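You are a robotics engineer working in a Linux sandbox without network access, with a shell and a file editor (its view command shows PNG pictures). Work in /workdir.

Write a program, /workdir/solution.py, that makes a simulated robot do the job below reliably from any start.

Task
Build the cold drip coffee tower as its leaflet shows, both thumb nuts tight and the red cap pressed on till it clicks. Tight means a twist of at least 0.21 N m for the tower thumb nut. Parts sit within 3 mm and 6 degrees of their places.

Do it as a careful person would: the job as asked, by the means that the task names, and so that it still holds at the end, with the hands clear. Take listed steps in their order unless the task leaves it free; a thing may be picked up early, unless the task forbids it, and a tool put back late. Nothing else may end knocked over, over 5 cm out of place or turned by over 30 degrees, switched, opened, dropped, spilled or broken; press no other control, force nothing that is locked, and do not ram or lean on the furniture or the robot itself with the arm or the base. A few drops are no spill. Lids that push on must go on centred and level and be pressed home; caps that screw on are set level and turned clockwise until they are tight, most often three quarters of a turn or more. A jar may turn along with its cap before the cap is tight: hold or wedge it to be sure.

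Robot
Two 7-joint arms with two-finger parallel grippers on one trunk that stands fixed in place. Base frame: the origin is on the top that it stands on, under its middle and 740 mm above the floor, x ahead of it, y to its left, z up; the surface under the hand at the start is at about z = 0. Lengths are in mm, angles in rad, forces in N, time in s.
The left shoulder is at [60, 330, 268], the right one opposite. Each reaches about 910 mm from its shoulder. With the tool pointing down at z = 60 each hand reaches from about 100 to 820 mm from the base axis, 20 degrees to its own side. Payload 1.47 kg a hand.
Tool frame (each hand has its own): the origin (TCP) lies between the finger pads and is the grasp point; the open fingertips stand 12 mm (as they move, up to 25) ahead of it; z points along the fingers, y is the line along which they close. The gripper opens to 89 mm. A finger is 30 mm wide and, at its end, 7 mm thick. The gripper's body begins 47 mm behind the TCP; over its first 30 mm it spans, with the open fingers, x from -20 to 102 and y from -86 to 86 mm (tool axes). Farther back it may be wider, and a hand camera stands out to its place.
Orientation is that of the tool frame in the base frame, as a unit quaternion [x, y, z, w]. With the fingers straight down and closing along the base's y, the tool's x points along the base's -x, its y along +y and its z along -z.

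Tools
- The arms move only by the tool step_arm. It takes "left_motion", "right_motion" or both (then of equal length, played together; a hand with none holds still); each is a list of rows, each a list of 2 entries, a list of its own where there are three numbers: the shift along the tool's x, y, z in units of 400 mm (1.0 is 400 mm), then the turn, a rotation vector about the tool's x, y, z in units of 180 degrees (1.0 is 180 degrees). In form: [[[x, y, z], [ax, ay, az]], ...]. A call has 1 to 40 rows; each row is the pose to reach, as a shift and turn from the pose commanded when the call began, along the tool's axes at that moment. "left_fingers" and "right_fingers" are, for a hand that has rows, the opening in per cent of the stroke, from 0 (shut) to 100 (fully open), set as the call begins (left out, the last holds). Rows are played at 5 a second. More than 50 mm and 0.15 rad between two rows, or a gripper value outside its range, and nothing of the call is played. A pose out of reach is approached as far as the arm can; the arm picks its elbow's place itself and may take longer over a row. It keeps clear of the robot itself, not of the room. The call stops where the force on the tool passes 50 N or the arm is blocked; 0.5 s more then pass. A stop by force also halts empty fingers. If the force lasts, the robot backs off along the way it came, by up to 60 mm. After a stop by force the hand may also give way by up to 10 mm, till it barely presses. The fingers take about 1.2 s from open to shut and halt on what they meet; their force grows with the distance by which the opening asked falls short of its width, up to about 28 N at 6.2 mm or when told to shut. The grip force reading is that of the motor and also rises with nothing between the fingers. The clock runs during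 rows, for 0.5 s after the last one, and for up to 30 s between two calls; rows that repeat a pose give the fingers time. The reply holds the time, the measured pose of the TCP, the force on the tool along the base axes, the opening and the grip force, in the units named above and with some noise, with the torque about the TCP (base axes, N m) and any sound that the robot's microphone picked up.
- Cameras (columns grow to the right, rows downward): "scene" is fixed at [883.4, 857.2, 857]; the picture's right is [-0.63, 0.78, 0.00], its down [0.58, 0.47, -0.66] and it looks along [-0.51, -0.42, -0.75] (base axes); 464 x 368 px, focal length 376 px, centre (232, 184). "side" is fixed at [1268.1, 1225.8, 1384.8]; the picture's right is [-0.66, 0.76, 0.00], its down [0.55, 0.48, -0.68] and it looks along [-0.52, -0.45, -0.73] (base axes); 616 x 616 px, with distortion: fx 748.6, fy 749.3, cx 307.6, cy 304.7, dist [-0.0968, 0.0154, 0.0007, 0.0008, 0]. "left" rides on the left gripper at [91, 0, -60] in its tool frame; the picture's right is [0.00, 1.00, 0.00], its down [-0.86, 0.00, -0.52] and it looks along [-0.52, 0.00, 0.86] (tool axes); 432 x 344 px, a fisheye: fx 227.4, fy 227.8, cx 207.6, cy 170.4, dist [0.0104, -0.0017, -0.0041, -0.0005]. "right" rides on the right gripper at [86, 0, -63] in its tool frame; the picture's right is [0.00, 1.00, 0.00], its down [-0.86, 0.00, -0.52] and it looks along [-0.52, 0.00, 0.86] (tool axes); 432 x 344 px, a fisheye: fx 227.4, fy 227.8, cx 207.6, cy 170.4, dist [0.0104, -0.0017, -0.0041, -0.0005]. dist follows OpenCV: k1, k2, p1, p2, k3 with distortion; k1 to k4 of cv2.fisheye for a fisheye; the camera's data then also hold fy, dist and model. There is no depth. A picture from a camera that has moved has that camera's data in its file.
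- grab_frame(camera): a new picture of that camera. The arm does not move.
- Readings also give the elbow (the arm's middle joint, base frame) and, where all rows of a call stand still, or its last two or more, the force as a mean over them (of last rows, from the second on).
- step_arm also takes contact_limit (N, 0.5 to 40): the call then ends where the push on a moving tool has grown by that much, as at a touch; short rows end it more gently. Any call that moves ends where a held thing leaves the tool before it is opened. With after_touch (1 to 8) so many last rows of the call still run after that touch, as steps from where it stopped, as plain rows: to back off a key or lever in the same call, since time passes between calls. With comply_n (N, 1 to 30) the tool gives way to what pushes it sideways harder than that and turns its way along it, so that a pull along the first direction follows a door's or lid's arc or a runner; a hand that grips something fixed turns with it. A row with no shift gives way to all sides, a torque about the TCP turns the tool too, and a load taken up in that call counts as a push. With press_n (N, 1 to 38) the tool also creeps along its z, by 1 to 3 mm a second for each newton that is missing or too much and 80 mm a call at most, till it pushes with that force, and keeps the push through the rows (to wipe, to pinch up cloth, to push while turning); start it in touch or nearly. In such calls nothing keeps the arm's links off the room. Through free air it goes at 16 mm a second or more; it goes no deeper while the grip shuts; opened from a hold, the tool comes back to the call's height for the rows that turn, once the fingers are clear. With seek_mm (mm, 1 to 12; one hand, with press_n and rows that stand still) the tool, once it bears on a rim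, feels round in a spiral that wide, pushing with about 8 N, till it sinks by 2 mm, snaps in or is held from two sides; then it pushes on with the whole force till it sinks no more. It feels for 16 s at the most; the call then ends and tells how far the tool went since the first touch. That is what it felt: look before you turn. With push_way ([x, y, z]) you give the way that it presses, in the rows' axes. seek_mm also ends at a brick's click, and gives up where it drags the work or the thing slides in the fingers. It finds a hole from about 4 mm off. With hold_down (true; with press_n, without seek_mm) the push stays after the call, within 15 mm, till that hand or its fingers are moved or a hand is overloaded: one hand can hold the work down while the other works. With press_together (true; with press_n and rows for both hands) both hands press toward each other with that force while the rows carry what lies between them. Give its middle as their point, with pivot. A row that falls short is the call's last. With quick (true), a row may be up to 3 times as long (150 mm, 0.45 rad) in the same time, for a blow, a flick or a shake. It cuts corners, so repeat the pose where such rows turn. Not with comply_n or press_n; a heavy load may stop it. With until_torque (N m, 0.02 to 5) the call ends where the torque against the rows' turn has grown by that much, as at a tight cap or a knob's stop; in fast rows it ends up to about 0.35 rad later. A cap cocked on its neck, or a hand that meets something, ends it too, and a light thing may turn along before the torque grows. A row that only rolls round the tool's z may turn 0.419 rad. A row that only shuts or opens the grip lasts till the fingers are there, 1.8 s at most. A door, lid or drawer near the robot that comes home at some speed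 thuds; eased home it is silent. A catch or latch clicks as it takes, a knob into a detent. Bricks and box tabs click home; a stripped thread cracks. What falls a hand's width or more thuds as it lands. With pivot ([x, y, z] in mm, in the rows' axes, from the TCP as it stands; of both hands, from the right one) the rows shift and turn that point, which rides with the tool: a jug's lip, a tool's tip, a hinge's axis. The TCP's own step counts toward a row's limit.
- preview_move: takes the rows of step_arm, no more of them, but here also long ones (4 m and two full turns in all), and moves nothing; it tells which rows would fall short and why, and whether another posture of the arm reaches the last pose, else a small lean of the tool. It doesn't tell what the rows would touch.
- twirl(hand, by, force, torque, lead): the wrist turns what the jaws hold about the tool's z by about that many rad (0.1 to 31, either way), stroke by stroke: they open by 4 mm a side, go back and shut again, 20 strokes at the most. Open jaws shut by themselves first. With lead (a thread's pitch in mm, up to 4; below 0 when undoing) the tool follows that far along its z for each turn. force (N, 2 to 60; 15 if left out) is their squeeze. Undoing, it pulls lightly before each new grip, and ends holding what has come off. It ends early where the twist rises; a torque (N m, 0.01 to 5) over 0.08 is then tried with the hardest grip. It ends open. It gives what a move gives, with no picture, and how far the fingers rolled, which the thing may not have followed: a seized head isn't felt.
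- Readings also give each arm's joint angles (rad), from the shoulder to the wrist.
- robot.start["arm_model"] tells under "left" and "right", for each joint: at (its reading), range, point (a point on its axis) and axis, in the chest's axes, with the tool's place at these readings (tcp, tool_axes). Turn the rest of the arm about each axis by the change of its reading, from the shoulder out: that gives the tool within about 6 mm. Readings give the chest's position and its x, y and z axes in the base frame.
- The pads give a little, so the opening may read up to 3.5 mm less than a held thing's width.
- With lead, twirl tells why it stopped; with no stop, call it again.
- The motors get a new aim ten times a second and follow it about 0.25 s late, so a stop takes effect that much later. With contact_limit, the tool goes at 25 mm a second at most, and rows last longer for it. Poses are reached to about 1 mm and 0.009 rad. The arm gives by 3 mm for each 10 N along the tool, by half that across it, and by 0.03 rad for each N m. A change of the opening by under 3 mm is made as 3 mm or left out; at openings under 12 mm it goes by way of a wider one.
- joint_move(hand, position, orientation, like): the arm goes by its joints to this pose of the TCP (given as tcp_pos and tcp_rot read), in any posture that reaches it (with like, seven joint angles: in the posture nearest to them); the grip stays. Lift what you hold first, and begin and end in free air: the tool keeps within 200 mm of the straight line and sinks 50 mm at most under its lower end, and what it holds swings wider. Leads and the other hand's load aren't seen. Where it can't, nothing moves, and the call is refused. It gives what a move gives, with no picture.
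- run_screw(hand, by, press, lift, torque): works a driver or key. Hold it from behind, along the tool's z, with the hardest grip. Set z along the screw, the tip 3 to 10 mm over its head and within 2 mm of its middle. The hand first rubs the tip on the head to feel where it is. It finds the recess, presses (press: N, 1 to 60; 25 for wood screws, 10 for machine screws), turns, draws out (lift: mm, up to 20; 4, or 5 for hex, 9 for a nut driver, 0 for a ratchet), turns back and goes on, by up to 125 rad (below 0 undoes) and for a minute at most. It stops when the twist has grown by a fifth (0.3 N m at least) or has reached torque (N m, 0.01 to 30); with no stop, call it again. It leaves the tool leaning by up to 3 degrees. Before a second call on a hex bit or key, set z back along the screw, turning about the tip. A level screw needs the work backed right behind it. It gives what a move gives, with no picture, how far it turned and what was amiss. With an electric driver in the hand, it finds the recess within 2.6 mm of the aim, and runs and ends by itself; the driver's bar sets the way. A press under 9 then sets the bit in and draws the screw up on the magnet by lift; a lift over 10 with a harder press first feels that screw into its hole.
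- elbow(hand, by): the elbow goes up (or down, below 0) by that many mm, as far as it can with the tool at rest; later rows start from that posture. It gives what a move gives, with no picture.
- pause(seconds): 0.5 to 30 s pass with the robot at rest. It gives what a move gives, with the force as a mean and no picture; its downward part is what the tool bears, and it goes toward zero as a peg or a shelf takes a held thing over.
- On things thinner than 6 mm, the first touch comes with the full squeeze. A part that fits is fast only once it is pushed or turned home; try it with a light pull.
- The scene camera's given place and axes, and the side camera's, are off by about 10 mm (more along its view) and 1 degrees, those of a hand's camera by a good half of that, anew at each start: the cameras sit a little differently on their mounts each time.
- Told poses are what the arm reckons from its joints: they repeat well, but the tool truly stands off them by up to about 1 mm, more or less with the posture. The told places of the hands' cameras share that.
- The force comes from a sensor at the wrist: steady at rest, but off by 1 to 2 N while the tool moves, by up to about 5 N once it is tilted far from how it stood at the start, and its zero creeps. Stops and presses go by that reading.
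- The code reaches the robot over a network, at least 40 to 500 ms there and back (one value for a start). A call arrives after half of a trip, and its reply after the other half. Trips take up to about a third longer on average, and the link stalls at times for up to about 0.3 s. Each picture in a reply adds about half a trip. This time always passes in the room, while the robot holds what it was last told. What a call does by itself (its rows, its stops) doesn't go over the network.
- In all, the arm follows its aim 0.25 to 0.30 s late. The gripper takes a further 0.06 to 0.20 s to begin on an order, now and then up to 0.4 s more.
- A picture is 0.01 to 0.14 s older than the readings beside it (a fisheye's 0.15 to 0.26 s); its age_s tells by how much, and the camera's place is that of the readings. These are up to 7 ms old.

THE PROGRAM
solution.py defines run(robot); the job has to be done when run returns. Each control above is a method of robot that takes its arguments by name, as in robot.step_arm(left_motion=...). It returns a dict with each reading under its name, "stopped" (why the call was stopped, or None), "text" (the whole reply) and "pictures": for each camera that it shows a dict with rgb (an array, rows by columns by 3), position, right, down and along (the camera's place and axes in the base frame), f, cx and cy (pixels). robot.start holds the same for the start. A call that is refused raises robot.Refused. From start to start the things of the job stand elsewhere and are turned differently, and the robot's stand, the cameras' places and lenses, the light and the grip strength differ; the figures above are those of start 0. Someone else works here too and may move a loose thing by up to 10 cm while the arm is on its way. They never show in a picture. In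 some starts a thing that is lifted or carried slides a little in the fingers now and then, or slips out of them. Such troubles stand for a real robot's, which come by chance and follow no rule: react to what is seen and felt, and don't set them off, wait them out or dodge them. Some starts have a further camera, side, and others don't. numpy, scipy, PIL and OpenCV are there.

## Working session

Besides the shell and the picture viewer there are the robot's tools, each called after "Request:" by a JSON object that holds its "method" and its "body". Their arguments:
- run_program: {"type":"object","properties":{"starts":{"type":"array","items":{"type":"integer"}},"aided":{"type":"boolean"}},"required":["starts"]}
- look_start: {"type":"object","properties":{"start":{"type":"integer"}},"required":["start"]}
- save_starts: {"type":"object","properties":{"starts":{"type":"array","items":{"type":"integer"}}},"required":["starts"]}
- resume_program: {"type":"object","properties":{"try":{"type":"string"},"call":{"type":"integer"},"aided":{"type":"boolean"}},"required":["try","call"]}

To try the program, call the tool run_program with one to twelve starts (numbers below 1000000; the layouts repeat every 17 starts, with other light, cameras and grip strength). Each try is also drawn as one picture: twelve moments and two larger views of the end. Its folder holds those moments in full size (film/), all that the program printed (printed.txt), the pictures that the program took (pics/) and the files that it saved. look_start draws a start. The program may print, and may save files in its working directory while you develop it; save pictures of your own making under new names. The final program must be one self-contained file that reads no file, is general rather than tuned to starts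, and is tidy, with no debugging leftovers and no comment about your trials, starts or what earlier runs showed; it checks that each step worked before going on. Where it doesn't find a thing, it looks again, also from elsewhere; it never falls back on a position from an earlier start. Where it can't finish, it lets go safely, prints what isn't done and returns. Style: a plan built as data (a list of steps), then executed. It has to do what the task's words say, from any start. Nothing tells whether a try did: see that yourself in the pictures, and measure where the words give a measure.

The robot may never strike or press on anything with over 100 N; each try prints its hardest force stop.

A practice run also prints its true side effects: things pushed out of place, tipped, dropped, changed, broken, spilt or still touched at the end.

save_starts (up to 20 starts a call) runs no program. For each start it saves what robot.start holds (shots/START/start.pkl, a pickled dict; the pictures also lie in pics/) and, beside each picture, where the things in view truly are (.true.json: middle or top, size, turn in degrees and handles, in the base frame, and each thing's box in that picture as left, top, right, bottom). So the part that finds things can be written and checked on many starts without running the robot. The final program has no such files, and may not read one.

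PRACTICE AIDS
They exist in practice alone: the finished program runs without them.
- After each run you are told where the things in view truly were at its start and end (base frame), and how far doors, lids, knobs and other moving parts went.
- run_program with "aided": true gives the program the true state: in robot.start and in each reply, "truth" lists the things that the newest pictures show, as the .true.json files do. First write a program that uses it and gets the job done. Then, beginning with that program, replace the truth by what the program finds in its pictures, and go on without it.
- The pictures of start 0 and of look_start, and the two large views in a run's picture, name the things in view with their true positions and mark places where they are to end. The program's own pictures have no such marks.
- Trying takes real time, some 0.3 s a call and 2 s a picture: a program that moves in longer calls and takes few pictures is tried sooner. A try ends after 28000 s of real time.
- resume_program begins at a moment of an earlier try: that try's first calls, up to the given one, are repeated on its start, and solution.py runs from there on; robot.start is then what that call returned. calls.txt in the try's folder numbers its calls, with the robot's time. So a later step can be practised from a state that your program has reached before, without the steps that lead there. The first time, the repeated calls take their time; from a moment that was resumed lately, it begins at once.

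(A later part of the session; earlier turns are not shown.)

```bash
cd /workdir/dev/src; cat 00_head.py 10_kin.py 20_shapes.py
```

```text
"""Builds the cold drip coffee tower of the leaflet with a two-armed robot.

Lengths are in mm, angles in rad, forces in N; places are in the base frame unless said otherwise.
"""
import copy
import functools
import itertools
from dataclasses import dataclass, field, replace

import cv2
import numpy as np
from scipy.spatial.transform import Rotation

HANDS = ("left", "right")
UP = np.array([0.0, 0.0, 1.0])
FLAT = np.array([1.0, 1.0, 0.0])


class Trouble(Exception):
    """A step did not go as planned."""


class Slip(Trouble):
    """The held part has left the fingers."""


class Lost(Trouble):
    """A part is nowhere on the table."""


# ---------------------------------------------------------------- geometry

def unit(v):
    return v / np.maximum(np.linalg.norm(v, axis=-1, keepdims=True), 1e-12)


def wrap(angle, period=2 * np.pi):
    return (angle + period / 2) % period - period / 2


def heading(angle):
    return np.array([np.cos(angle), np.sin(angle), 0.0])


def turn(vector):
    return Rotation.from_rotvec(vector).as_matrix()


def turn_of(matrix):
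    return Rotation.from_matrix(matrix).as_rotvec()


def spin(axis, angles):
    """Rotation matrices about one axis for an array of angles."""
    k = np.cross(np.eye(3), axis)
    angles = np.asarray(angles, float)[..., None, None]
    return np.eye(3) + np.sin(angles) * k + (1 - np.cos(angles)) * (k @ k)


def angle_about(axis, a, b):
    """The angle that turns a into b about axis."""
    along = (a * axis).sum(-1) * (b * axis).sum(-1)
    return np.arctan2((np.cross(a, b) * axis).sum(-1), (a * b).sum(-1) - along)


@dataclass(frozen=True)
class Pose:
    p: np.ndarray
    R: np.ndarray = field(default_factory=lambda: np.eye(3))

    def __matmul__(self, other):
        return Pose(self.p + self.R @ other.p, self.R @ other.R)

    def __call__(self, points):
        return np.asarray(points) @ self.R.T + self.p

    def inv(self):
        return Pose(-self.R.T @ self.p, self.R.T)

    def shifted(self, by):
        return Pose(self.p + by, self.R)

    def raised(self, dz):
        return self.shifted(dz * UP)

    def toward(self, other, share):
        return Pose(self.p + share * (other.p - self.p), self.R @ turn(share * turn_of(self.R.T @ other.R)))

    @property
    def yaw(self):
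        return np.arctan2(self.R[1, 0], self.R[0, 0])

    @property
    def tilt(self):
        return np.arccos(np.clip(self.R[2, 2], -1, 1))


ORIGIN = Pose(np.zeros(3))


def stepped(poses, step):
    """Poses that follow the first one along straight lines through the others, no more than a step apart."""
    lengths = [max(np.linalg.norm(b.p - a.p) / step, np.linalg.norm(turn_of(a.R.T @ b.R)) / 0.13) + 1e-6
               for a, b in zip(poses, poses[1:])]
    marks = np.r_[0, np.cumsum(lengths)]
    places = np.interp(np.linspace(0, marks[-1], int(marks[-1]) + 2)[1:], marks, np.arange(len(poses)))
    legs = np.minimum(places.astype(int), len(poses) - 2)
    return [poses[k].toward(poses[k + 1], place - k) for k, place in zip(legs, places)]


def upright(x, y, z=0.0, yaw=0.0):
    return Pose(np.array([x, y, z], float), spin(UP, yaw))


def fingers_down(yaw, pitch=0.0):
    """Tool axes with the camera's side toward yaw, pitched about the closing line."""
    return spin(UP, yaw) @ np.diag([1.0, -1.0, -1.0]) @ spin(heading(np.pi / 2), pitch)


# ---------------------------------------------------------------- the robot's shape

WIDEST = 88.8
SWIVELS = np.array([0] + [side * size for size in (.15, .35, .6, .9, 1.2, 1.6, 2, 2.3, 2.55, 2.75) for side in (1, -1)])
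SHY = np.array([0.08, 0.08, 0.08, 0.1, 0.08, 0.08, 0.4])    # how far the joints stay from the ends of their ranges

# Balls (x, y, z, radius) that cover the left arm's links, from the shoulder, with all joints at zero.
LINK_BALLS = {
    0: [(0, 0, -55, 50), (0, 8, 0, 54)],
    1: [(0, -72, 0, 54), (0, -82, 55, 48), (0, -72, 112, 52), (0, -12, 125, 56), (0, 0, 190, 48)],
    2: [(8, -5, 235, 50), (30, -15, 270, 52), (52, -22, 293, 52)],
    3: [(52, 55, 293, 50), (17, 60, 330, 48), (-15, 45, 375, 50), (-25, 5, 411, 48), (-25, 0, 456, 42)],
    4: [(-25, 5, 501, 44), (-25, 38, 541, 44), (-25, 60, 586, 38), (-25, 55, 635, 42)],
    5: [(-25, -5, 635, 46), (-62, 0, 640, 46), (-101, 0, 650, 48), (-101, 0, 701, 42)],
}


def fingertip(opening):
    """How far the fingertips stand ahead of the TCP at this opening."""
    return np.sqrt(55.0 ** 2 - (opening / 2 - 8.94) ** 2) - 30.04


def finger_balls(opening):
    tip, half = fingertip(opening), opening / 2
    knuckle = np.array([np.interp(opening, [0, 25, 62, 89], v) for v in ([47, 59, 74, 83], [-42, -45, -56, -68])])
    root = np.array([half + 13, tip - 45])
    balls = [(x, half + 3.5, tip - dz, 3.5) for x in (-12.5, -4, 4, 12.5) for dz in (3.5, 9)]
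    balls += [(x, half + 6.5, tip - dz, 6.5) for x in (-9.5, 0, 9.5) for dz in (17, 28, 39)]
    balls += [(0, *(root + share * (knuckle - root)), 10) for share in (0.2, 0.6, 1)]
    return np.array([(x, side * y, z, r) for x, y, z, r in balls for side in (-1, 1)])


PALM_BALLS = np.array(
    [(x, side * y, z, r) for side in (-1, 1) for x, y, z, r in
     [(-13, 44, -55, 8), (21, 44, -55, 8), (4, 28, -71, 25), (2, 22, -100, 32), (0, 12, -130, 39), (0, 12, -160, 40)]]
    + [(4, 0, -71, 25), (-45, 0, -92, 22), (-45, 0, -111, 22),
       (45, 0, -118, 9), (58, 0, -110, 9), (71, 0, -101, 9), (92, 0, -80, 27)], float)


def hand_balls(opening):
    return np.vstack([finger_balls(opening), PALM_BALLS])


class Chain:
    """Kinematics of one arm, with the three shoulder axes meeting in a point."""

    def __init__(self, model, chest):
        points, axes = np.array(model["point"]), unit(np.array(model["axis"]))
        tool = Pose(np.array(model["tcp"]), Rotation.from_matrix(np.array(model["tool_axes"]).T).as_matrix())
        for j in range(6, -1, -1):
            back = spin(axes[j], -model["at"][j])
            undo = Pose(points[j] - back @ points[j], back)
            points[j + 1:], axes[j + 1:], tool = undo(points[j + 1:]), axes[j + 1:] @ back.T, undo @ tool
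        self.points, self.axes, self.tool = chest(points), axes @ chest.R.T, chest @ tool
        self.low, self.high = np.array(model["range"]).T + [SHY, -SHY]
        self.shoulder, self.elbow, self.wrist = self.points[[1, 3, 5]]
        mirror = [1, np.sign(self.shoulder[1]), 1, 1]
        self.links = {j: np.array(b) * mirror + [*self.shoulder, 0] for j, b in LINK_BALLS.items()}

    def frames(self, q):
        """Rotation and shift of every link and of the tool, for rows of joint angles."""
        R, t, out = np.eye(3)[None], np.zeros((1, 3)), []
        for j in range(7):
            step = spin(self.axes[j], q[:, j])
            t = t + (R @ (self.points[j] - step @ self.points[j])[..., None])[..., 0]
            R = R @ step
            out.append((R, t))
        return out + [(R @ self.tool.R, t + R @ self.tool.p)]

    def pose(self, q):
        R, t = self.frames(np.asarray(q, float)[None])[-1]
        return Pose(t[0], R[0])

    def balls(self, q, hand):
        """Balls of the links and balls of the hand (given in tool axes), for rows of joint angles."""
        frames = self.frames(q)

        def carried(balls, R, t):
            centres = balls[:, :3] @ R.transpose(0, 2, 1) + t[:, None]
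            return np.concatenate([centres, np.broadcast_to(balls[:, 3:], (*centres.shape[:2], 1))], 2)

        return np.concatenate([carried(b, *frames[j]) for j, b in self.links.items()], 1), carried(hand, *frames[-1])

    def apart(self, a, b):
        """How far the elbow, the forearm and the hand stand from each other at most, in two postures or rows of them."""
        a, b = (np.concatenate(self.balls(np.atleast_2d(q), PALM_BALLS[-1:]), 1)[:, 6:] for q in (a, b))
        return np.linalg.norm(a - b, axis=2).max(1)

    def solve(self, pose, swivels=SWIVELS):
        """Elbow-up postures for a tool pose and, for each, how far its wrist is swung out of the arm's plane."""
        a, rest = self.axes, self.tool.inv()
        whole = pose @ rest
        roll = whole.R @ a[6]
        inward = (self.shoulder - pose.p) * FLAT
        inward -= UP * (inward @ roll) / roll[2] if abs(roll[2]) > 0.2 else 0
        q7 = wrap(angle_about(roll, inward, whole.R @ (self.wrist - self.points[6])) + swivels)
        undo = spin(a[6], -q7)
        R6 = whole.R @ undo
        reach = whole(self.points[6] + undo @ (self.wrist - self.points[6])) - self.shoulder
        span = np.linalg.norm(reach, axis=1)

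        upper, fore = self.shoulder - self.elbow, self.wrist - self.elbow
        lu, lf = np.linalg.norm(upper), np.linalg.norm(fore)
        cosine = (lu ** 2 + lf ** 2 - span ** 2) / (2 * lu * lf)
        q4 = (angle_about(a[3], fore, upper) - np.arccos(np.clip(cosine, -1, 1))) % (2 * np.pi)
        R4 = spin(a[3], q4)
        reach0, axis0 = unit(R4 @ fore - upper), R4 @ a[4]

        e1, hinge = unit(reach), R6 @ a[5]
        along, lean = (reach0 * axis0).sum(1), (hinge * e1).sum(1)
        e2 = unit(hinge - lean[:, None] * e1)
        across = -along * lean / np.sqrt(np.maximum(1 - lean ** 2, 1e-9))
        left_over = 1 - along ** 2 - across ** 2
        e3 = np.cross(e1, e2)
        e3 *= -np.sign(along * e3[:, 2])[:, None]
        axis = along[:, None] * e1 + across[:, None] * e2 + np.sqrt(np.maximum(left_over, 0))[:, None] * e3

        def triad(u, v):
            n = unit(np.cross(u, v))
            return np.stack([u, n, np.cross(u, n)], 2)

        R3 = triad(e1, axis) @ triad(reach0, axis0).transpose(0, 2, 1)
        R56 = (R3 @ R4).transpose(0, 2, 1) @ R6
        q5 = angle_about(a[4], a[5], R56 @ a[5])
        q6 = angle_about(a[5], a[6], (spin(a[4], -q5) @ R56) @ a[6])
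        q6 = wrap(q6 - (self.low[5] + self.high[5]) / 2) + (self.low[5] + self.high[5]) / 2
        postures, limb = [], R3 @ a[2]
        for side in (1, -1):
            q2 = side * np.arccos(np.clip(limb @ a[2], -1, 1))
            R2 = spin(a[1], q2)
            q1 = angle_about(a[0], R2 @ a[2], limb)
            q3 = angle_about(a[2], a[1], (spin(a[0], q1) @ R2).transpose(0, 2, 1) @ R3 @ a[1])
            postures.append(np.stack([q1, q2, q3, q4, q5, q6, q7], 1))
        q = np.vstack(postures)
        fine = np.tile((np.abs(cosine) < 1) & (left_over > 0), 2) & (self.slack(q) > 0)
        return q[fine], np.tile(swivels, 2)[fine]

    def slack(self, q):
        """The least distance of a joint from the ends of its range."""
        return np.minimum(q - self.low, self.high - q).min(-1)

    def pursue(self, q, p, R):
        """Takes rows of joint angles to tool poses nearby with the least motion; also tells which get there."""
        for _ in range(3):
            *links, (tool_R, tool_p) = self.frames(q)
            axes = np.stack([link_R @ axis for (link_R, _), axis in zip(links, self.axes)], 1)
            points = np.stack([link_R @ point + t for (link_R, t), point in zip(links, self.points)], 1)
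            rates = np.concatenate([np.cross(axes, tool_p[:, None] - points) / 300, axes], 2)
            miss = np.hstack([(p - tool_p) / 300, turn_of(R @ tool_R.transpose(0, 2, 1))])
            q = q + (rates @ np.linalg.solve(rates.transpose(0, 2, 1) @ rates + 1e-4 * np.eye(6), miss[..., None]))[..., 0]
        return q, np.linalg.norm(miss, axis=1) < 0.003

    def follow(self, q, poses):
        """The postures along a run of tool poses, as far as these are in reach."""
        q, out = np.array([q], float), []
        for pose in poses:
            q, there = self.pursue(q, pose.p, pose.R)
            if not there[0]:
                break
            out.append(q)
        return np.reshape(out, (-1, 7))


# ---------------------------------------------------------------- the parts' shapes

POST = 70.0
CREASE, OUTLINE, BAND = 0, 1, 2


@dataclass
class Shape:
    """Solids that hide things and the edges that show in a picture, in a part's own axes."""
    tubes: list = field(default_factory=list)     # x, bottom, top, bore radius, outer radius
    boxes: list = field(default_factory=list)     # low corner, high corner
    rims: list = field(default_factory=list)      # x, height, radius, +1 outer or -1 inner, +1 top or -1 bottom
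    flanks: list = field(default_factory=list)    # x, bottom, top, bottom radius, top radius
    lines: list = field(default_factory=list)     # from, to, outward normal, +1 top or -1 bottom
    bands: list = field(default_factory=list)     # height, radius of a thin white ring

    def __add__(self, other):
        return Shape(*(a + b for a, b in zip(vars(self).values(), vars(other).values())))

    def moved(self, dx, dz=0.0):
        """The shape at another place along x and z, without its bands."""
        by = np.array([dx, 0, dz])
        return Shape([(x + dx, z0 + dz, z1 + dz, *rest) for x, z0, z1, *rest in self.tubes],
                     [(low + by, high + by) for low, high in self.boxes],
                     [(x + dx, z + dz, *rest) for x, z, *rest in self.rims],
                     [(x + dx, z0 + dz, z1 + dz, *rest) for x, z0, z1, *rest in self.flanks],
                     [(a + by, b + by, *rest) for a, b, *rest in self.lines])


def lathe(*steps):
    """A turned part from its steps, lowest first: bottom, top, bottom radius, top radius, bore radius."""
    shape = Shape()
    for k, (z0, z1, r0, r1, bore) in enumerate(steps):
        below, above = steps[k - 1] if k else None, steps[k + 1] if k + 1 < len(steps) else None
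        cuts = np.linspace(0, 1, 2 if r0 == r1 else 5)
        for a, b in zip(cuts, cuts[1:]):
            shape.tubes.append((0, z0 + a * (z1 - z0), z0 + b * (z1 - z0), bore, min(r0 + s * (r1 - r0) for s in (a, b))))
        shape.flanks.append((0, z0, z1, r0, r1))
        if below is None or below[3] < r0:
            shape.rims.append((0, z0, r0, 1, -1))
        if above is None or above[2] < r1 or (r0 == r1 and above[3] < r1):
            shape.rims.append((0, z1, r1, 1, 1))
        if bore and (above is None or above[4] > bore):
            shape.rims.append((0, z1, bore, -1, 1))
        if bore and below is None:
            shape.rims.append((0, z0, bore, -1, -1))
    return shape


def slab(x0, x1, half, z0, z1, ends=True):
    shape = Shape(boxes=[((x0, -half, z0), (x1, half, z1))])
    for z, face in ((z0, -1), (z1, 1)):
        shape.lines += [((x0, s * half, z), (x1, s * half, z), (0, s, 0), face) for s in (-1, 1)]
        if ends:
            shape.lines += [((x, -half, z), (x, half, z), (s, 0, 0), face) for x, s in ((x0, -1), (x1, 1))]
    return shape


def post(x):
    return lathe((18.2, 106.7, 7.7, 7.7, 0), (106.7, 212, 3.87, 3.87, 0)).moved(x)


def shelf_arm(side):
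    x0, x1 = sorted((side * 34, side * 60))
    return lathe((0.6, 11.5, 13.9, 13.9, 4.8)).moved(side * POST) + slab(x0, x1, 10.8, 0.6, 11.5, ends=False)


def banded(radius, *heights):
    return Shape(bands=[(z, radius) for z in heights])


TIP = lathe((160, 212, 3.87, 3.87, 0))
SHAPES = {
    "base": slab(-100, 100, 55.1, 0.3, 17.8) + lathe((18.2, 24.2, 34, 34, 30.3)) + post(-POST) + post(POST),
    "posts": TIP.moved(-POST) + TIP.moved(POST),
    "shelf": lathe((0.6, 11.5, 36.9, 36.9, 25.4)) + shelf_arm(-1) + shelf_arm(1),
    "carafe": lathe((0.4, 44.1, 28.9, 28.9, 0), (44.1, 57.1, 28.9, 23.2, 0), (57.1, 63.2, 23.2, 23.2, 0),
                    (63.2, 65.9, 25, 25, 22.1)) + banded(29, 13.2, 25.4, 37.6),
    "cup": lathe((0.5, 6, 24.2, 24.2, 0), (6, 26.4, 24.2, 24.2, 20.9), (26.4, 29.5, 29.3, 29.3, 20.9),
                 (29.5, 53.9, 24.2, 24.2, 20.9)),
    "sieve": lathe((0, 4.2, 19.6, 19.6, 0), (4.2, 50, 4, 4, 0), (50, 63.6, 5.7, 5.7, 0)),
    "spreader": lathe((0, 5.7, 19, 19, 8.4), (5.7, 8.8, 25.9, 25.9, 8.4), (8.8, 15, 25.9, 25.9, 25.7)),
    "sleeve": lathe((0.6, 2.5, 10.9, 10.9, 4.7), (2.5, 63.3, 7.8, 7.8, 4.7), (63.3, 65.9, 10.9, 10.9, 4.7)),
    "nut": lathe((0, 5.8, 8, 8, 4.2), (5.8, 14.9, 15, 15, 4.2)),
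    "jar": lathe((0.2, 3, 23.9, 23.9, 0), (3, 7, 23.9, 23.9, 14.9), (7, 18, 23.9, 23.9, 20), (18, 68, 29.3, 29.3, 26.2))
    + banded(29.4, 32.4, 44.4, 56.4),
    "valve": lathe((0.4, 6.2, 13.9, 13.9, 0), (6.2, 18, 13.9, 3.8, 0), (18, 80, 3.8, 3.8, 0), (80, 87.8, 2.1, 2.1, 0)),
    "lid": lathe((0, 6.6, 24.5, 24.5, 5), (6.6, 15.6, 28.9, 28.9, 5)),
    "cap": lathe((0.2, 14.9, 10.55, 10.55, 0)),
    "leaflet": Shape(boxes=[((-210, 0.48 * z - 96, z), (210, 96 - 0.2 * z, z + 26.5)) for z in np.arange(10) * 26.5]),
}

BOLD_PARTS = ["base", "shelf", "shelf", "carafe", "cup", "spreader", "lid"]
FINE_PARTS = ["jar", "sieve", "sleeve", "sleeve", "valve", "nut", "nut", "cap"]

# Edges of the wide-open fingers that stand out against the table in their own camera's picture.
FINGER_EDGES = Shape(lines=[
    (np.multiply(a, [1, side, 1]), np.multiply(b, [1, side, 1]), np.zeros(3), -1) for side in (-1, 1) for a, b in
    [((15, 46.6, 10.6), (15, 49.6, 10.6)), ((-11, 44.95, 10.6), (11, 44.95, 10.6)),
     ((-14.55, 44.9, 7), (-14.55, 44.9, -22)), ((8.4, 58.5, -3), (8.4, 58.5, -18))]])


def hand_shape(opening):
    """What of the hand stands in its camera's way, a little enlarged."""
    tip, half = fingertip(opening), opening / 2
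    boxes = [((-40, -60, -120), (33, 60, -45))]
    for side in (-1, 1):
        for inner, outer, z0, z1, x in ((-0.5, 9, tip - 12, tip + 1.5, 17), (-0.5, 15, tip - 42, tip - 10, 17.5),
                                        (1, 30, tip - 60, tip - 34, 17), (10, 56, -75, tip - 44, 12)):
            y0, y1 = sorted((side * (half + inner), side * (half + outer)))
            boxes.append(((-x, y0, z0), (x, y1, z1)))
    return Shape(boxes=boxes)


def blocked(shape, points, eye):
    """Which of the points (in the shape's axes) the shape hides from the eye."""
    ray = unit(eye - points)
    ray = np.where(np.abs(ray) < 1e-6, 1e-6, ray)
    reach = np.linalg.norm(eye - points, axis=1)[:, None]
    hidden = np.zeros(len(points), bool)
    if shape.tubes:
        x, z0, z1, bore, outer = np.array(shape.tubes).T
        ends = [(z - points[:, 2:]) / ray[:, 2:] for z in (z0 + 0.15, z1 - 0.15)]
        t0, t1 = np.maximum(np.minimum(*ends), 0), np.minimum(np.maximum(*ends), reach)
        px, py, dx, dy = points[:, :1] - x, points[:, 1:2], ray[:, :1], ray[:, 1:2]
        nearest = np.clip(-(px * dx + py * dy) / (dx ** 2 + dy ** 2), t0, t1)
        near, a, b = (np.hypot(px + t * dx, py + t * dy) for t in (nearest, t0, t1))
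        hidden |= ((t0 < t1) & (near < outer - 0.15) & (np.maximum(a, b) > bore + 0.15 * (bore > 0))).any(1)
    for low, high in shape.boxes:
        ends = [(corner - points) / ray for corner in (np.add(low, 0.15), np.subtract(high, 0.15))]
        hidden |= np.maximum(np.minimum(*ends).max(1), 0) < np.minimum(np.maximum(*ends).min(1), reach[:, 0])
    return hidden


def edge_points(shape, eye, spacing):
    """Points on a shape's edges: place, direction, edge number and sort (CREASE, OUTLINE or BAND)."""
    found = []

    def add(points, along, sort):
        found.append((points, np.broadcast_to(along, points.shape), np.full(len(points), len(found)),
                      np.broadcast_to(sort, len(points)).astype(int)))

    def circle(radius):
        angles = np.linspace(0, 2 * np.pi, max(12, int(2 * np.pi * radius / spacing)), endpoint=False)
        return np.stack([np.cos(angles), np.sin(angles), 0 * angles], 1)

    def stretch(a, b):
        count = max(1, int(np.linalg.norm(b - a) / spacing))
        return a + (np.arange(count)[:, None] + 0.5) / count * (b - a), unit(b - a)

    for x, z, radius, outer, face in shape.rims:
        radial = circle(radius)
        points = [x, 0, z] + radius * radial
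        add(points, np.cross(UP, radial), (outer * (radial * (eye - points)).sum(1) > 0) != (face * (eye[2] - z) > 0))
    for z, radius in shape.bands:
        radial = circle(radius)
        radial = radial[(unit(eye - z * UP - radius * radial) * radial).sum(1) > 0.25]
        add(z * UP + radius * radial, np.cross(UP, radial), BAND)
    for x, z0, z1, r0, r1 in shape.flanks:
        off = eye - [x, 0, z0]
        cosine = (r0 + (r1 - r0) / (z1 - z0) * off[2]) / max(np.hypot(*off[:2]), 1e-6)
        for side in (-1, 1):
            radial = heading(np.arctan2(off[1], off[0]) + side * np.arccos(np.clip(cosine, -1, 1)))
            points, along = stretch([x, 0, z0] + r0 * radial, [x, 0, z1] + r1 * radial)
            add(points if abs(cosine) < 0.95 else points[:0], along, OUTLINE)
    for a, b, normal, face in shape.lines:
        points, along = stretch(np.array(a, float), np.array(b, float))
        add(points, along, (np.dot(normal, eye - a) > 0) != (face * (eye[2] - a[2]) > 0))
    points, along, number, sort = (np.concatenate(column) for column in zip(*found))
    keep = np.ones(len(points), bool)
    for low, high in shape.boxes:
        keep &= ~((points > np.add(low, [0.3, 0.3, -0.1])) & (points < np.subtract(high, [0.3, 0.3, -0.1]))).all(1) \
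            | (points[:, 2] > high[2] + 0.1)
    return points[keep], along[keep], number[keep], sort[keep]
```

```bash
cd /workdir/dev/src; cat 30_see.py 35_find.py
```

```text
# ---------------------------------------------------------------- pictures and edge fitting

@dataclass(eq=False)
class Thing:
    kind: str
    pose: Pose
    shape: Shape = None

    def __post_init__(self):
        self.shape = self.shape or SHAPES[self.kind]


@dataclass(eq=False)
class Mount:
    """How a camera sits on its hand, as told and as found, and the colour that it gives the table top."""
    told: Pose
    pose: Pose
    paint: np.ndarray = None


def told_pose(picture):
    axes = np.stack([picture[key] for key in ("right", "down", "along")], 1)
    return Pose(np.array(picture["position"], float), Rotation.from_matrix(axes).as_matrix())


class View:
    """A picture; pose is that of the hand that carries the camera, and opening that of its fingers."""

    def __init__(self, picture, mount, pose=ORIGIN, opening=None):
        self.mount, self.pose, self.opening = mount, pose, opening
        self.lens = {key: value for key, value in picture.items() if key != "rgb"}
        self.rgb = np.asarray(picture["rgb"], np.float32)
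        self.size = np.array(self.rgb.shape[1::-1])
        mix = np.array([[0.33, 1.1, 0.7], [0.45, -1.1, 0.7], [0.22, 0.0, -1.4]], np.float32)
        self.tones = cv2.GaussianBlur(self.rgb @ mix / np.percentile(self.rgb, 70), (0, 0), 0.6)

    @property
    def camera(self):
        return self.pose @ self.mount.pose

    def project(self, points):
        x, y, z = np.moveaxis(self.camera.inv()(points), -1, 0)
        lens, k = self.lens, self.lens.get("dist", np.zeros(5))
        if lens.get("model") == "fisheye":
            r = np.hypot(x, y) + 1e-9
            theta = np.arctan2(r, z)
            scale = theta * np.polyval([*k[3::-1], 1], theta ** 2) / r
            u, v = x * scale, y * scale
            wild = theta > 1.06
        else:
            x, y = x / np.maximum(z, 1), y / np.maximum(z, 1)
            r2 = x ** 2 + y ** 2
            scale = np.polyval([k[4], k[1], k[0], 1], r2)
            u = x * scale + 2 * k[2] * x * y + k[3] * (r2 + 2 * x ** 2)
            v = y * scale + 2 * k[3] * x * y + k[2] * (r2 + 2 * y ** 2)
            wild = r2 > 2.5
        return np.stack([lens["f"] * u + lens["cx"] + 1e4 * wild, lens.get("fy", lens["f"]) * v + lens["cy"]], -1)

    def inside(self, pixels, border=2):
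        return ((pixels >= border) & (pixels <= self.size - 1 - border)).all(-1)

    def hidden(self, points, things):
        eye = self.camera.p
        solids = [(thing.shape, thing.pose) for thing in things]
        if self.opening is not None:
            solids.append((hand_shape(self.opening), self.pose))
        hidden = np.zeros(len(points), bool)
        for shape, pose in solids:
            back = pose.inv()
            hidden |= blocked(shape, back(points), back(eye))
        return hidden


def sample(image, pixels, smooth=cv2.INTER_LINEAR):
    flat = pixels.reshape(-1, 2).astype(np.float32)
    padded = np.resize(flat, (len(flat) // 1024 + 1, 1024, 2))
    values = cv2.remap(image, padded, None, smooth, borderMode=cv2.BORDER_REPLICATE)
    return values.reshape(-1, *image.shape[2:])[:len(flat)].reshape(*pixels.shape[:-1], *image.shape[2:])


@dataclass
class Edges:
    """The visible edge points of one thing in one view, and where the picture shows them."""
    view: View
    thing: Thing
    points: np.ndarray
    normals: np.ndarray
    numbers: np.ndarray
    sorts: np.ndarray
    found: np.ndarray = None
    weights: np.ndarray = None

    def pixels(self, shift=0.0):
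        return self.view.project(self.thing.pose(self.points) + shift)

    def contrast(self, pixels):
        def tones(across):
            return sample(self.view.tones, pixels + across * self.normals)

        step = np.linalg.norm(tones(0.7) - tones(-0.7), axis=-1)
        if not (self.sorts == BAND).any():
            return step
        ridge = 2 * tones(0)[..., 0] - tones(1.5)[..., 0] - tones(-1.5)[..., 0]
        return np.where(self.sorts == BAND, np.maximum(ridge, 0), step)

    def search(self, span):
        """Finds, across each edge point, the nearest clear step in the picture."""
        pixels, offsets = self.pixels(), np.arange(-span - 0.5, span + 0.6, 0.5)
        steps = self.contrast(pixels + offsets[:, None, None] * self.normals)
        before, middle, after = steps[:-2], steps[1:-1], steps[2:]
        merit = middle * ((middle > before) & (middle >= after)) / (1 + (offsets[1:-1, None] / (0.6 * span)) ** 2)
        best, each = merit.argmax(0), np.arange(len(pixels))
        before, middle, after = before[best, each], middle[best, each], after[best, each]
        offset = offsets[1:-1][best] + 0.25 * (after - before) / np.maximum(2 * middle - before - after, 1e-6)
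        self.found = pixels + np.clip(offset, -span, span)[:, None] * self.normals
        self.weights = (merit[best, each] > 0) * middle ** 2 / (middle ** 2 + 0.08 ** 2) * np.where(self.sorts, 1, 0.5)
        return self

    def misses(self, shift=0.0):
        return ((self.pixels(shift) - self.found) * self.normals).sum(-1)


def edges_of(view, thing, others=(), every=2.0):
    eye = thing.pose.inv()(view.camera.p)
    points, along, numbers, sorts = edge_points(thing.shape, eye, every * np.linalg.norm(eye) / view.lens["f"])
    placed = thing.pose(points)
    pixels = view.project(placed)
    run = view.project(thing.pose(points + 0.5 * along)) - pixels
    keep = view.inside(pixels, 4)
    keep[keep] = ~view.hidden(placed[keep], [thing, *(other for other in others if other is not thing)])
    return Edges(view, thing, points[keep], unit(run[keep, ::-1] * [1, -1]), numbers[keep], sorts[keep])


def nudged(pose, step):
    """A pose shifted along, and turned about, its own axes."""
    return pose @ Pose(np.asarray(step[:3], float), turn(step[3:]))


def adjust(edges, spreads, homes, cut):
    """One robust least-squares step. spreads: how far the pose of each thing, mount or view may stray from home."""
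    slots = {key: np.arange(6 * k, 6 * k + 6) for k, key in enumerate(spreads)}
    prior = 1 / np.maximum(np.concatenate(list(spreads.values())), 1e-6) ** 2
    strays = [homes[key].inv() @ key.pose for key in spreads]
    normal, pull = np.diag(prior), prior * np.concatenate([np.r_[s.p, turn_of(s.R)] for s in strays])
    for e in edges:
        miss, placed = e.misses(), e.thing.pose(e.points)
        slope = (e.misses(0.05 * np.eye(3)[:, None]) - miss).T / 0.05
        movers = [(key, frame, sign) for key, frame, sign in
                  ((e.thing, e.thing.pose, 1), (e.view.mount, e.view.camera, -1), (e.view, e.view.pose, -1)) if key in slots]
        jacobian = np.hstack([sign * np.hstack([slope @ frame.R, np.cross(placed - frame.p, slope) @ frame.R])
                              for _, frame, sign in movers])
        slot = np.concatenate([slots[key] for key, _, _ in movers])
        weight = e.weights * np.maximum(1 - (miss / cut) ** 2, 0) ** 2 / 1.5 ** 2
        normal[np.ix_(slot, slot)] += jacobian.T @ (weight[:, None] * jacobian)
        pull[slot] += jacobian.T @ (weight * miss)
    step = -np.linalg.solve(normal, pull)
    for key, slot in slots.items():
        key.pose = nudged(key.pose, step[slot])
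    return normal


def fit(pairs, spreads, others=(), spans=(4, 2.5, 1.5, 1.5), homes=None):
    """Moves things (and camera mounts) until their edges lie on those of the pictures; pairs are (view, thing)."""
    homes = {key: key.pose for key in spreads} | (homes or {})
    for span in spans:
        edges = [e.search(span) for e in (edges_of(view, thing, others) for view, thing in pairs) if len(e.points) > 5]
        for cut in (1.5 * span, span, 0.8 * span):
            adjust(edges, spreads, homes, cut)
    return edges


def agreement(edges):
    """The share of a fitted thing's edges that the pictures bear out."""
    borne = [e.weights * np.exp(-(e.misses() / 0.8) ** 2) for e in edges]
    return sum(b.sum() for b in borne) / (sum(np.where(e.sorts, 1, 0.5).sum() for e in edges) + 5)


def best_fit(views, kind, poses, spread, others, spans=(4, 2.5, 1.5, 1.5)):
    """Fits a part from each of several poses; gives the best agreement and the pose that has it."""
    trials = [Thing(kind, pose) for pose in poses]
    scores = [agreement(fit([(view, trial) for view in views], {trial: spread}, others, spans)) for trial in trials]
    return max(scores), trials[np.argmax(scores)].pose


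def finger_edges(views, blur=0.01):
    """The edges of the open fingers, on a picture made of the lightest background that the views have."""
    rgb = cv2.GaussianBlur(np.max([view.rgb for view in views if view.opening > WIDEST - 1], 0), (0, 0), blur)
    view = View(views[0].lens | {"rgb": rgb}, views[0].mount)
    points, along, numbers, _ = edge_points(FINGER_EDGES, view.camera.p, 0.5)
    run = view.project(points + 0.5 * along) - view.project(points)
    fingers = Thing("fingers", ORIGIN, FINGER_EDGES)
    return Edges(view, fingers, points, unit(run[:, ::-1] * [1, -1]), numbers, np.full(len(points), OUTLINE))


def standing(thing, stray):
    """How far a thing that rests on the table may stray from its pose in a fit."""
    vertical = np.abs(thing.pose.R[2]) > 0.7
    turns = thing.kind in ("base", "shelf") or not vertical[2]
    return np.r_[np.where(vertical, 0.3, stray), vertical * turns * stray / 100]


MOUNT_SPREAD = np.array([6, 6, 12, 0.012, 0.012, 0.012])


def place_camera(views):
    """Finds roughly how a camera sits on its hand, from where it shows the open fingers."""
    mount = views[0].mount
    edges = finger_edges(views, 2.5)
    across, along = np.arange(-16.0, 17, 2), np.arange(-36.0, 37, 2)
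    shifts = np.array(list(itertools.product(across, across, along))) @ mount.pose.R.T
    merit = [edges.contrast(edges.pixels(-some[:, None])).sum(1) for some in np.array_split(shifts, 12)]
    mount.pose = mount.pose.shifted(shifts[np.concatenate(merit).argmax()])
    for span in (5, 3):
        edges = [finger_edges(views).search(span)]
        for cut in (1.5 * span, span, 0.8 * span):
            adjust(edges, {mount: MOUNT_SPREAD * [1, 1, 1, 0.2, 0.2, 0.2]}, {mount: mount.told}, cut)


def calibrate(views, things, spans=(4, 2.5, 1.5, 1.5)):
    """Refines a camera's mount and the things' places together, from the open fingers and from several sides."""
    mount = views[0].mount
    spreads = {thing: standing(thing, 30) for thing in things} | {view: np.repeat([0.4, 0.0012], 3) for view in views}
    homes = {key: key.pose for key in spreads} | {mount: mount.told}
    for span in spans:
        edges = [edges_of(view, thing, things) for view in views for thing in things
                 if np.linalg.norm(thing.pose.p - view.camera.p) < 750]
        edges = [e.search(span) for e in edges + [finger_edges(views)] if len(e.points) > 10]
        for cut in (1.5 * span, span, 0.8 * span):
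            adjust(edges, spreads | {mount: MOUNT_SPREAD}, homes, cut)


# ---------------------------------------------------------------- finding things on the table

# Lightness, warmth and greenness (logarithms, against the table top nearby): their means and their spreads.
WOOD = [((-0.75, 0.72, -0.065), (0.17, 0.14, 0.03))]
BRASS = [((-0.35, 0.72, 0.13), (0.22, 0.1, 0.025))]
COLOURS = {
    "table": [((-0.02, 0, 0), (0.09, 0.022, 0.01))],
    "leaflet": [((0.1, 0.33, 0), (0.2, 0.06, 0.02))],
    "base": WOOD,
    "shelf": WOOD,
    "carafe": [((-0.7, 0.85, -0.06), (0.15, 0.3, 0.05)), ((-0.77, 1.22, 0.16), (0.1, 0.12, 0.05))],
    "cup": [((-0.05, 0.23, -0.01), (0.33, 0.04, 0.012))],
    "sieve": [((-0.05, 0.17, -0.02), (0.12, 0.03, 0.01))],
    "spreader": [((-1.0, 0.16, -0.02), (0.15, 0.09, 0.015))],
    "sleeve": BRASS,
    "nut": BRASS,
    "jar": [((-0.23, 0.03, 0.05), (0.16, 0.06, 0.015))],
    "valve": BRASS,
    "lid": [((-0.15, 0.82, 0.06), (0.08, 0.06, 0.02))],
    "cap": [((-0.58, 0.96, -0.38), (0.18, 0.2, 0.06))],
}
ANY_COLOUR = 0.25


def log_colours(rgb):
    r, g, b = np.moveaxis(np.log(cv2.GaussianBlur(rgb, (0, 0), 0.7) + 12), 2, 0)
    return np.stack([(r + g + b) / 3, r - b, g - (r + b) / 2], 2)


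def off_hue(colours, paint):
    return np.hypot(colours[..., 1] - paint[1], 2 * (colours[..., 2] - paint[2]))


def table_paint(views):
    """The table top's colour in one camera's pictures: that of the bluest large and light patch."""
    colours = np.vstack([log_colours(view.rgb)[::3, ::3].reshape(-1, 3) for view in views])
    colours = colours[colours[:, 0] > np.percentile(colours[:, 0], 90) - 0.6]
    paint = np.median(colours[colours[:, 1] < np.percentile(colours[:, 1], 6)], 0)
    for _ in range(6):
        paint = colours[off_hue(colours, paint) < 0.05].mean(0)
    return paint


def against_table(view):
    """A picture's colours less that of the table top nearby, which takes out light, shade and colour cast."""
    colours, paint = log_colours(view.rgb), view.mount.paint
    alike = (off_hue(colours, paint) < 0.07) & (colours[..., 0] > paint[0] - 0.8)
    alike = cv2.erode(alike.astype(np.float32), np.ones((3, 3)))[..., None]
    sums = cv2.GaussianBlur(np.dstack([colours * alike, alike]), (0, 0), 20)
    return (colours - (sums[..., :3] + 0.01 * paint) / (sums[..., 3:] + 0.01)).astype(np.float32)


def likelihood(colours, kind):
    total = 0
    for mean, spread in COLOURS[kind]:
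        covariance = np.diag(np.square(spread)) + 0.28 ** 2 * np.outer(mean, mean)
        whiten = np.linalg.cholesky(np.linalg.inv(2 * covariance)).T
        off = cv2.transform(colours, np.column_stack([whiten, -whiten @ mean]))
        total += np.exp(-cv2.transform(off ** 2, np.ones((1, 3)))) / np.float32(np.linalg.det(2 * np.pi * covariance) ** 0.5)
    return total


@functools.cache
def pieces(kind):
    """Sets of points whose convex hulls make up a shape."""
    ring = np.array([heading(a) for a in np.arange(13) * np.pi / 6])
    found = [np.array(list(itertools.product(*zip(*box)))) for box in SHAPES[kind].boxes]
    for x, z0, z1, bore, radius in SHAPES[kind].tubes:
        rings = np.array([[x, 0, z] + r * ring for z in (z0, z1) for r in (bore, radius)])
        found += [rings[:, k:k + 2].reshape(-1, 3) for k in range(12)] if kind == "shelf" and not x else [np.vstack(rings[1::2])]
    return found


class Chart:
    """Pictures laid onto a square of the table's plane, and what they tell of the things there."""

    def __init__(self, views, centre, reach, cell):
        steps = np.arange(-reach, reach, cell)
        self.views, self.cell = views, cell
        self.ground = np.stack([*np.meshgrid(centre[0] + steps, centre[1] + steps), np.zeros((len(steps),) * 2)], 2)
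        self.weights, self.colours = [], []
        for view in views:
            pixels, eye = view.project(self.ground), view.camera.p
            seen = view.inside(pixels)
            seen[seen] = ~view.hidden(self.ground[seen], [])
            self.colours.append(cv2.remap(against_table(view), np.float32(pixels), None, cv2.INTER_LINEAR))
            self.weights.append(np.float32(seen * eye[2] * (cell * view.lens["f"]) ** 2
                                           / np.linalg.norm(self.ground - eye, axis=2) ** 3))
        self.table = [likelihood(colours, "table") for colours in self.colours]
        self.bare = np.any([(weight > 0.003 * cell ** 2) & (table > 4 * ANY_COLOUR)
                            for weight, table in zip(self.weights, self.table)], 0)

    def layers(self, kind):
        """For each picture and cell, in pixels: the evidence for a kind less that for the table, that for it, and all."""
        owns = [likelihood(colours, kind) for colours in self.colours]
        return [cv2.merge([(own - table) * weight / (own + table + ANY_COLOUR), own * weight / (own + table + ANY_COLOUR), weight])
                for own, table, weight in zip(owns, self.table, self.weights)]

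    def index(self, point):
        """Column and row of the cell at a point."""
        return np.round((point[..., :2] - self.ground[0, 0, :2]) / self.cell).astype(int)

    def shadow(self, view, thing, border):
        """The cells that a thing hides in a picture, as a mask, and the mask's first column and row."""
        eye, parts = view.camera.p, pieces(thing.kind)
        corners = thing.pose(np.vstack(parts))
        cast = eye + (corners - eye) * (eye[2] / np.maximum(eye[2] - corners[:, 2:], 0.3 * eye[2]))
        low = self.index(cast.min(0)) - border
        size = self.index(cast.max(0)) + border + 1 - low
        fine = np.zeros(3 * size[::-1], np.uint8)
        cast = np.int32(3 * ((cast[:, :2] - self.ground[0, 0, :2]) / self.cell - low) + 1.5)
        for points in np.split(cast, np.cumsum([len(part) for part in parts])[:-1]):
            cv2.fillConvexPoly(fine, cv2.convexHull(points), 255)
        return cv2.resize(fine, tuple(size), interpolation=cv2.INTER_AREA) / np.float32(255), low

    def explain(self, thing):
        """Takes what a known thing hides out of further searches."""
        for view, weight in zip(self.views, self.weights):
            mask, low = self.shadow(view, thing, 2)
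            weight *= 1 - window(cv2.dilate(mask, np.ones((3, 3))), -low, weight.shape)

    def match(self, thing, layers, span):
        """Slides a thing's outline over the pictures; gives its best score (1 at most) and its pose there."""
        slide, rim = round(span / self.cell), max(3, round(10 / self.cell))
        sums = np.zeros((4, 2 * slide + 1, 2 * slide + 1), np.float32)
        for view, layer in zip(self.views, layers):
            if window(layer, self.index(thing.pose.p) - slide, sums.shape[1:])[..., 2].any():
                mask, low = self.shadow(view, thing, rim + 1)
                ring = cv2.dilate(mask, np.ones((2 * rim + 1,) * 2)) - cv2.dilate(mask, np.ones((3, 3)))
                gain, own, weight = cv2.split(window(layer, low - slide, np.add(mask.shape, 2 * slide)))
                sums += [cv2.matchTemplate(*pair, cv2.TM_CCORR)
                         for pair in ((gain, mask), (weight, mask), (own, ring), (weight, ring))]
        gain, area, spill, around = sums
        score = gain / np.maximum(area + 15, 0.6 * area.max()) - spill / (around + 1)
        best = np.unravel_index(score.argmax(), score.shape)
        return score[best], thing.pose.shifted(self.cell * np.array([best[1] - slide, best[0] - slide, 0]))

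    def search(self, kind, stances, allowed, count):
        """The likeliest places of a kind among the allowed cells: (score, thing). stances: its poses at the origin."""
        layers = self.layers(kind)
        size = np.ptp(stances[0](np.vstack(pieces(kind))), axis=0)[:2].mean()
        _, own, weight = cv2.split(sum(layers))
        own = own / (weight + 0.002 * self.cell ** 2) * allowed * cv2.dilate(np.float32(~self.bare), np.ones((3, 3)))
        near, far = (cv2.GaussianBlur(own, (0, 0), share * size / self.cell) for share in (0.25, 0.7))
        heat, span = near - far, 15 + 0.4 * size
        found = []
        while len(found) < count and heat.max() > 0.02:
            seed = self.ground[np.unravel_index(heat.argmax(), heat.shape)]
            score, pose = max((self.match(Thing(kind, stance.shifted(seed)), layers, span) for stance in stances),
                              key=lambda trial: trial[0])
            for place in (seed, pose.p):
                heat[np.linalg.norm(self.ground - place, axis=2) < 10 + 0.6 * size] = 0
            found.append((score, Thing(kind, pose)))
        return found


def window(image, low, shape):
    """A part of an image from a column and row on, with zeros where it reaches beyond the image."""
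    shift = np.float32([[1, 0, -low[0]], [0, 1, -low[1]]])
    return cv2.warpAffine(image, shift, (int(shape[1]), int(shape[0])), flags=cv2.INTER_NEAREST)


SIDE_TILTS = dict.fromkeys(["carafe", "spreader", "sleeve", "nut", "jar", "lid", "cap"], np.pi / 2) | {
    "cup": 1.38, "sieve": 1.8, "valve": 1.71}
FLAT_PARTS = ("spreader", "nut", "lid", "cap")


def resting(kind, tilt, yaw):
    """The pose of a part that rests on the table at the origin, its axis tilted toward yaw."""
    axes = spin(heading(np.pi / 2), tilt)
    points = np.vstack(pieces(kind)) @ axes.T
    middle = (points.min(0) + points.max(0)) / 2
    return upright(0, 0, 0, yaw) @ Pose(-middle * FLAT - min(points[:, 2].min(), 0) * UP, axes)


def stances(kind, fallen=False):
    """Sets of poses at the origin in which a thing may be found: upright and, after a fall, on its side or head."""
    if kind not in SIDE_TILTS:
        return [[upright(0, 0, 0, yaw) for yaw in np.arange(15) * np.pi / 15]]
    if not fallen:
        return [[ORIGIN]]
    sideways = [resting(kind, SIDE_TILTS[kind], yaw) for yaw in np.arange(36) * np.pi / 18]
    return [[ORIGIN], sideways] + [[resting(kind, np.pi, 0)]] * (kind in FLAT_PARTS)
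```

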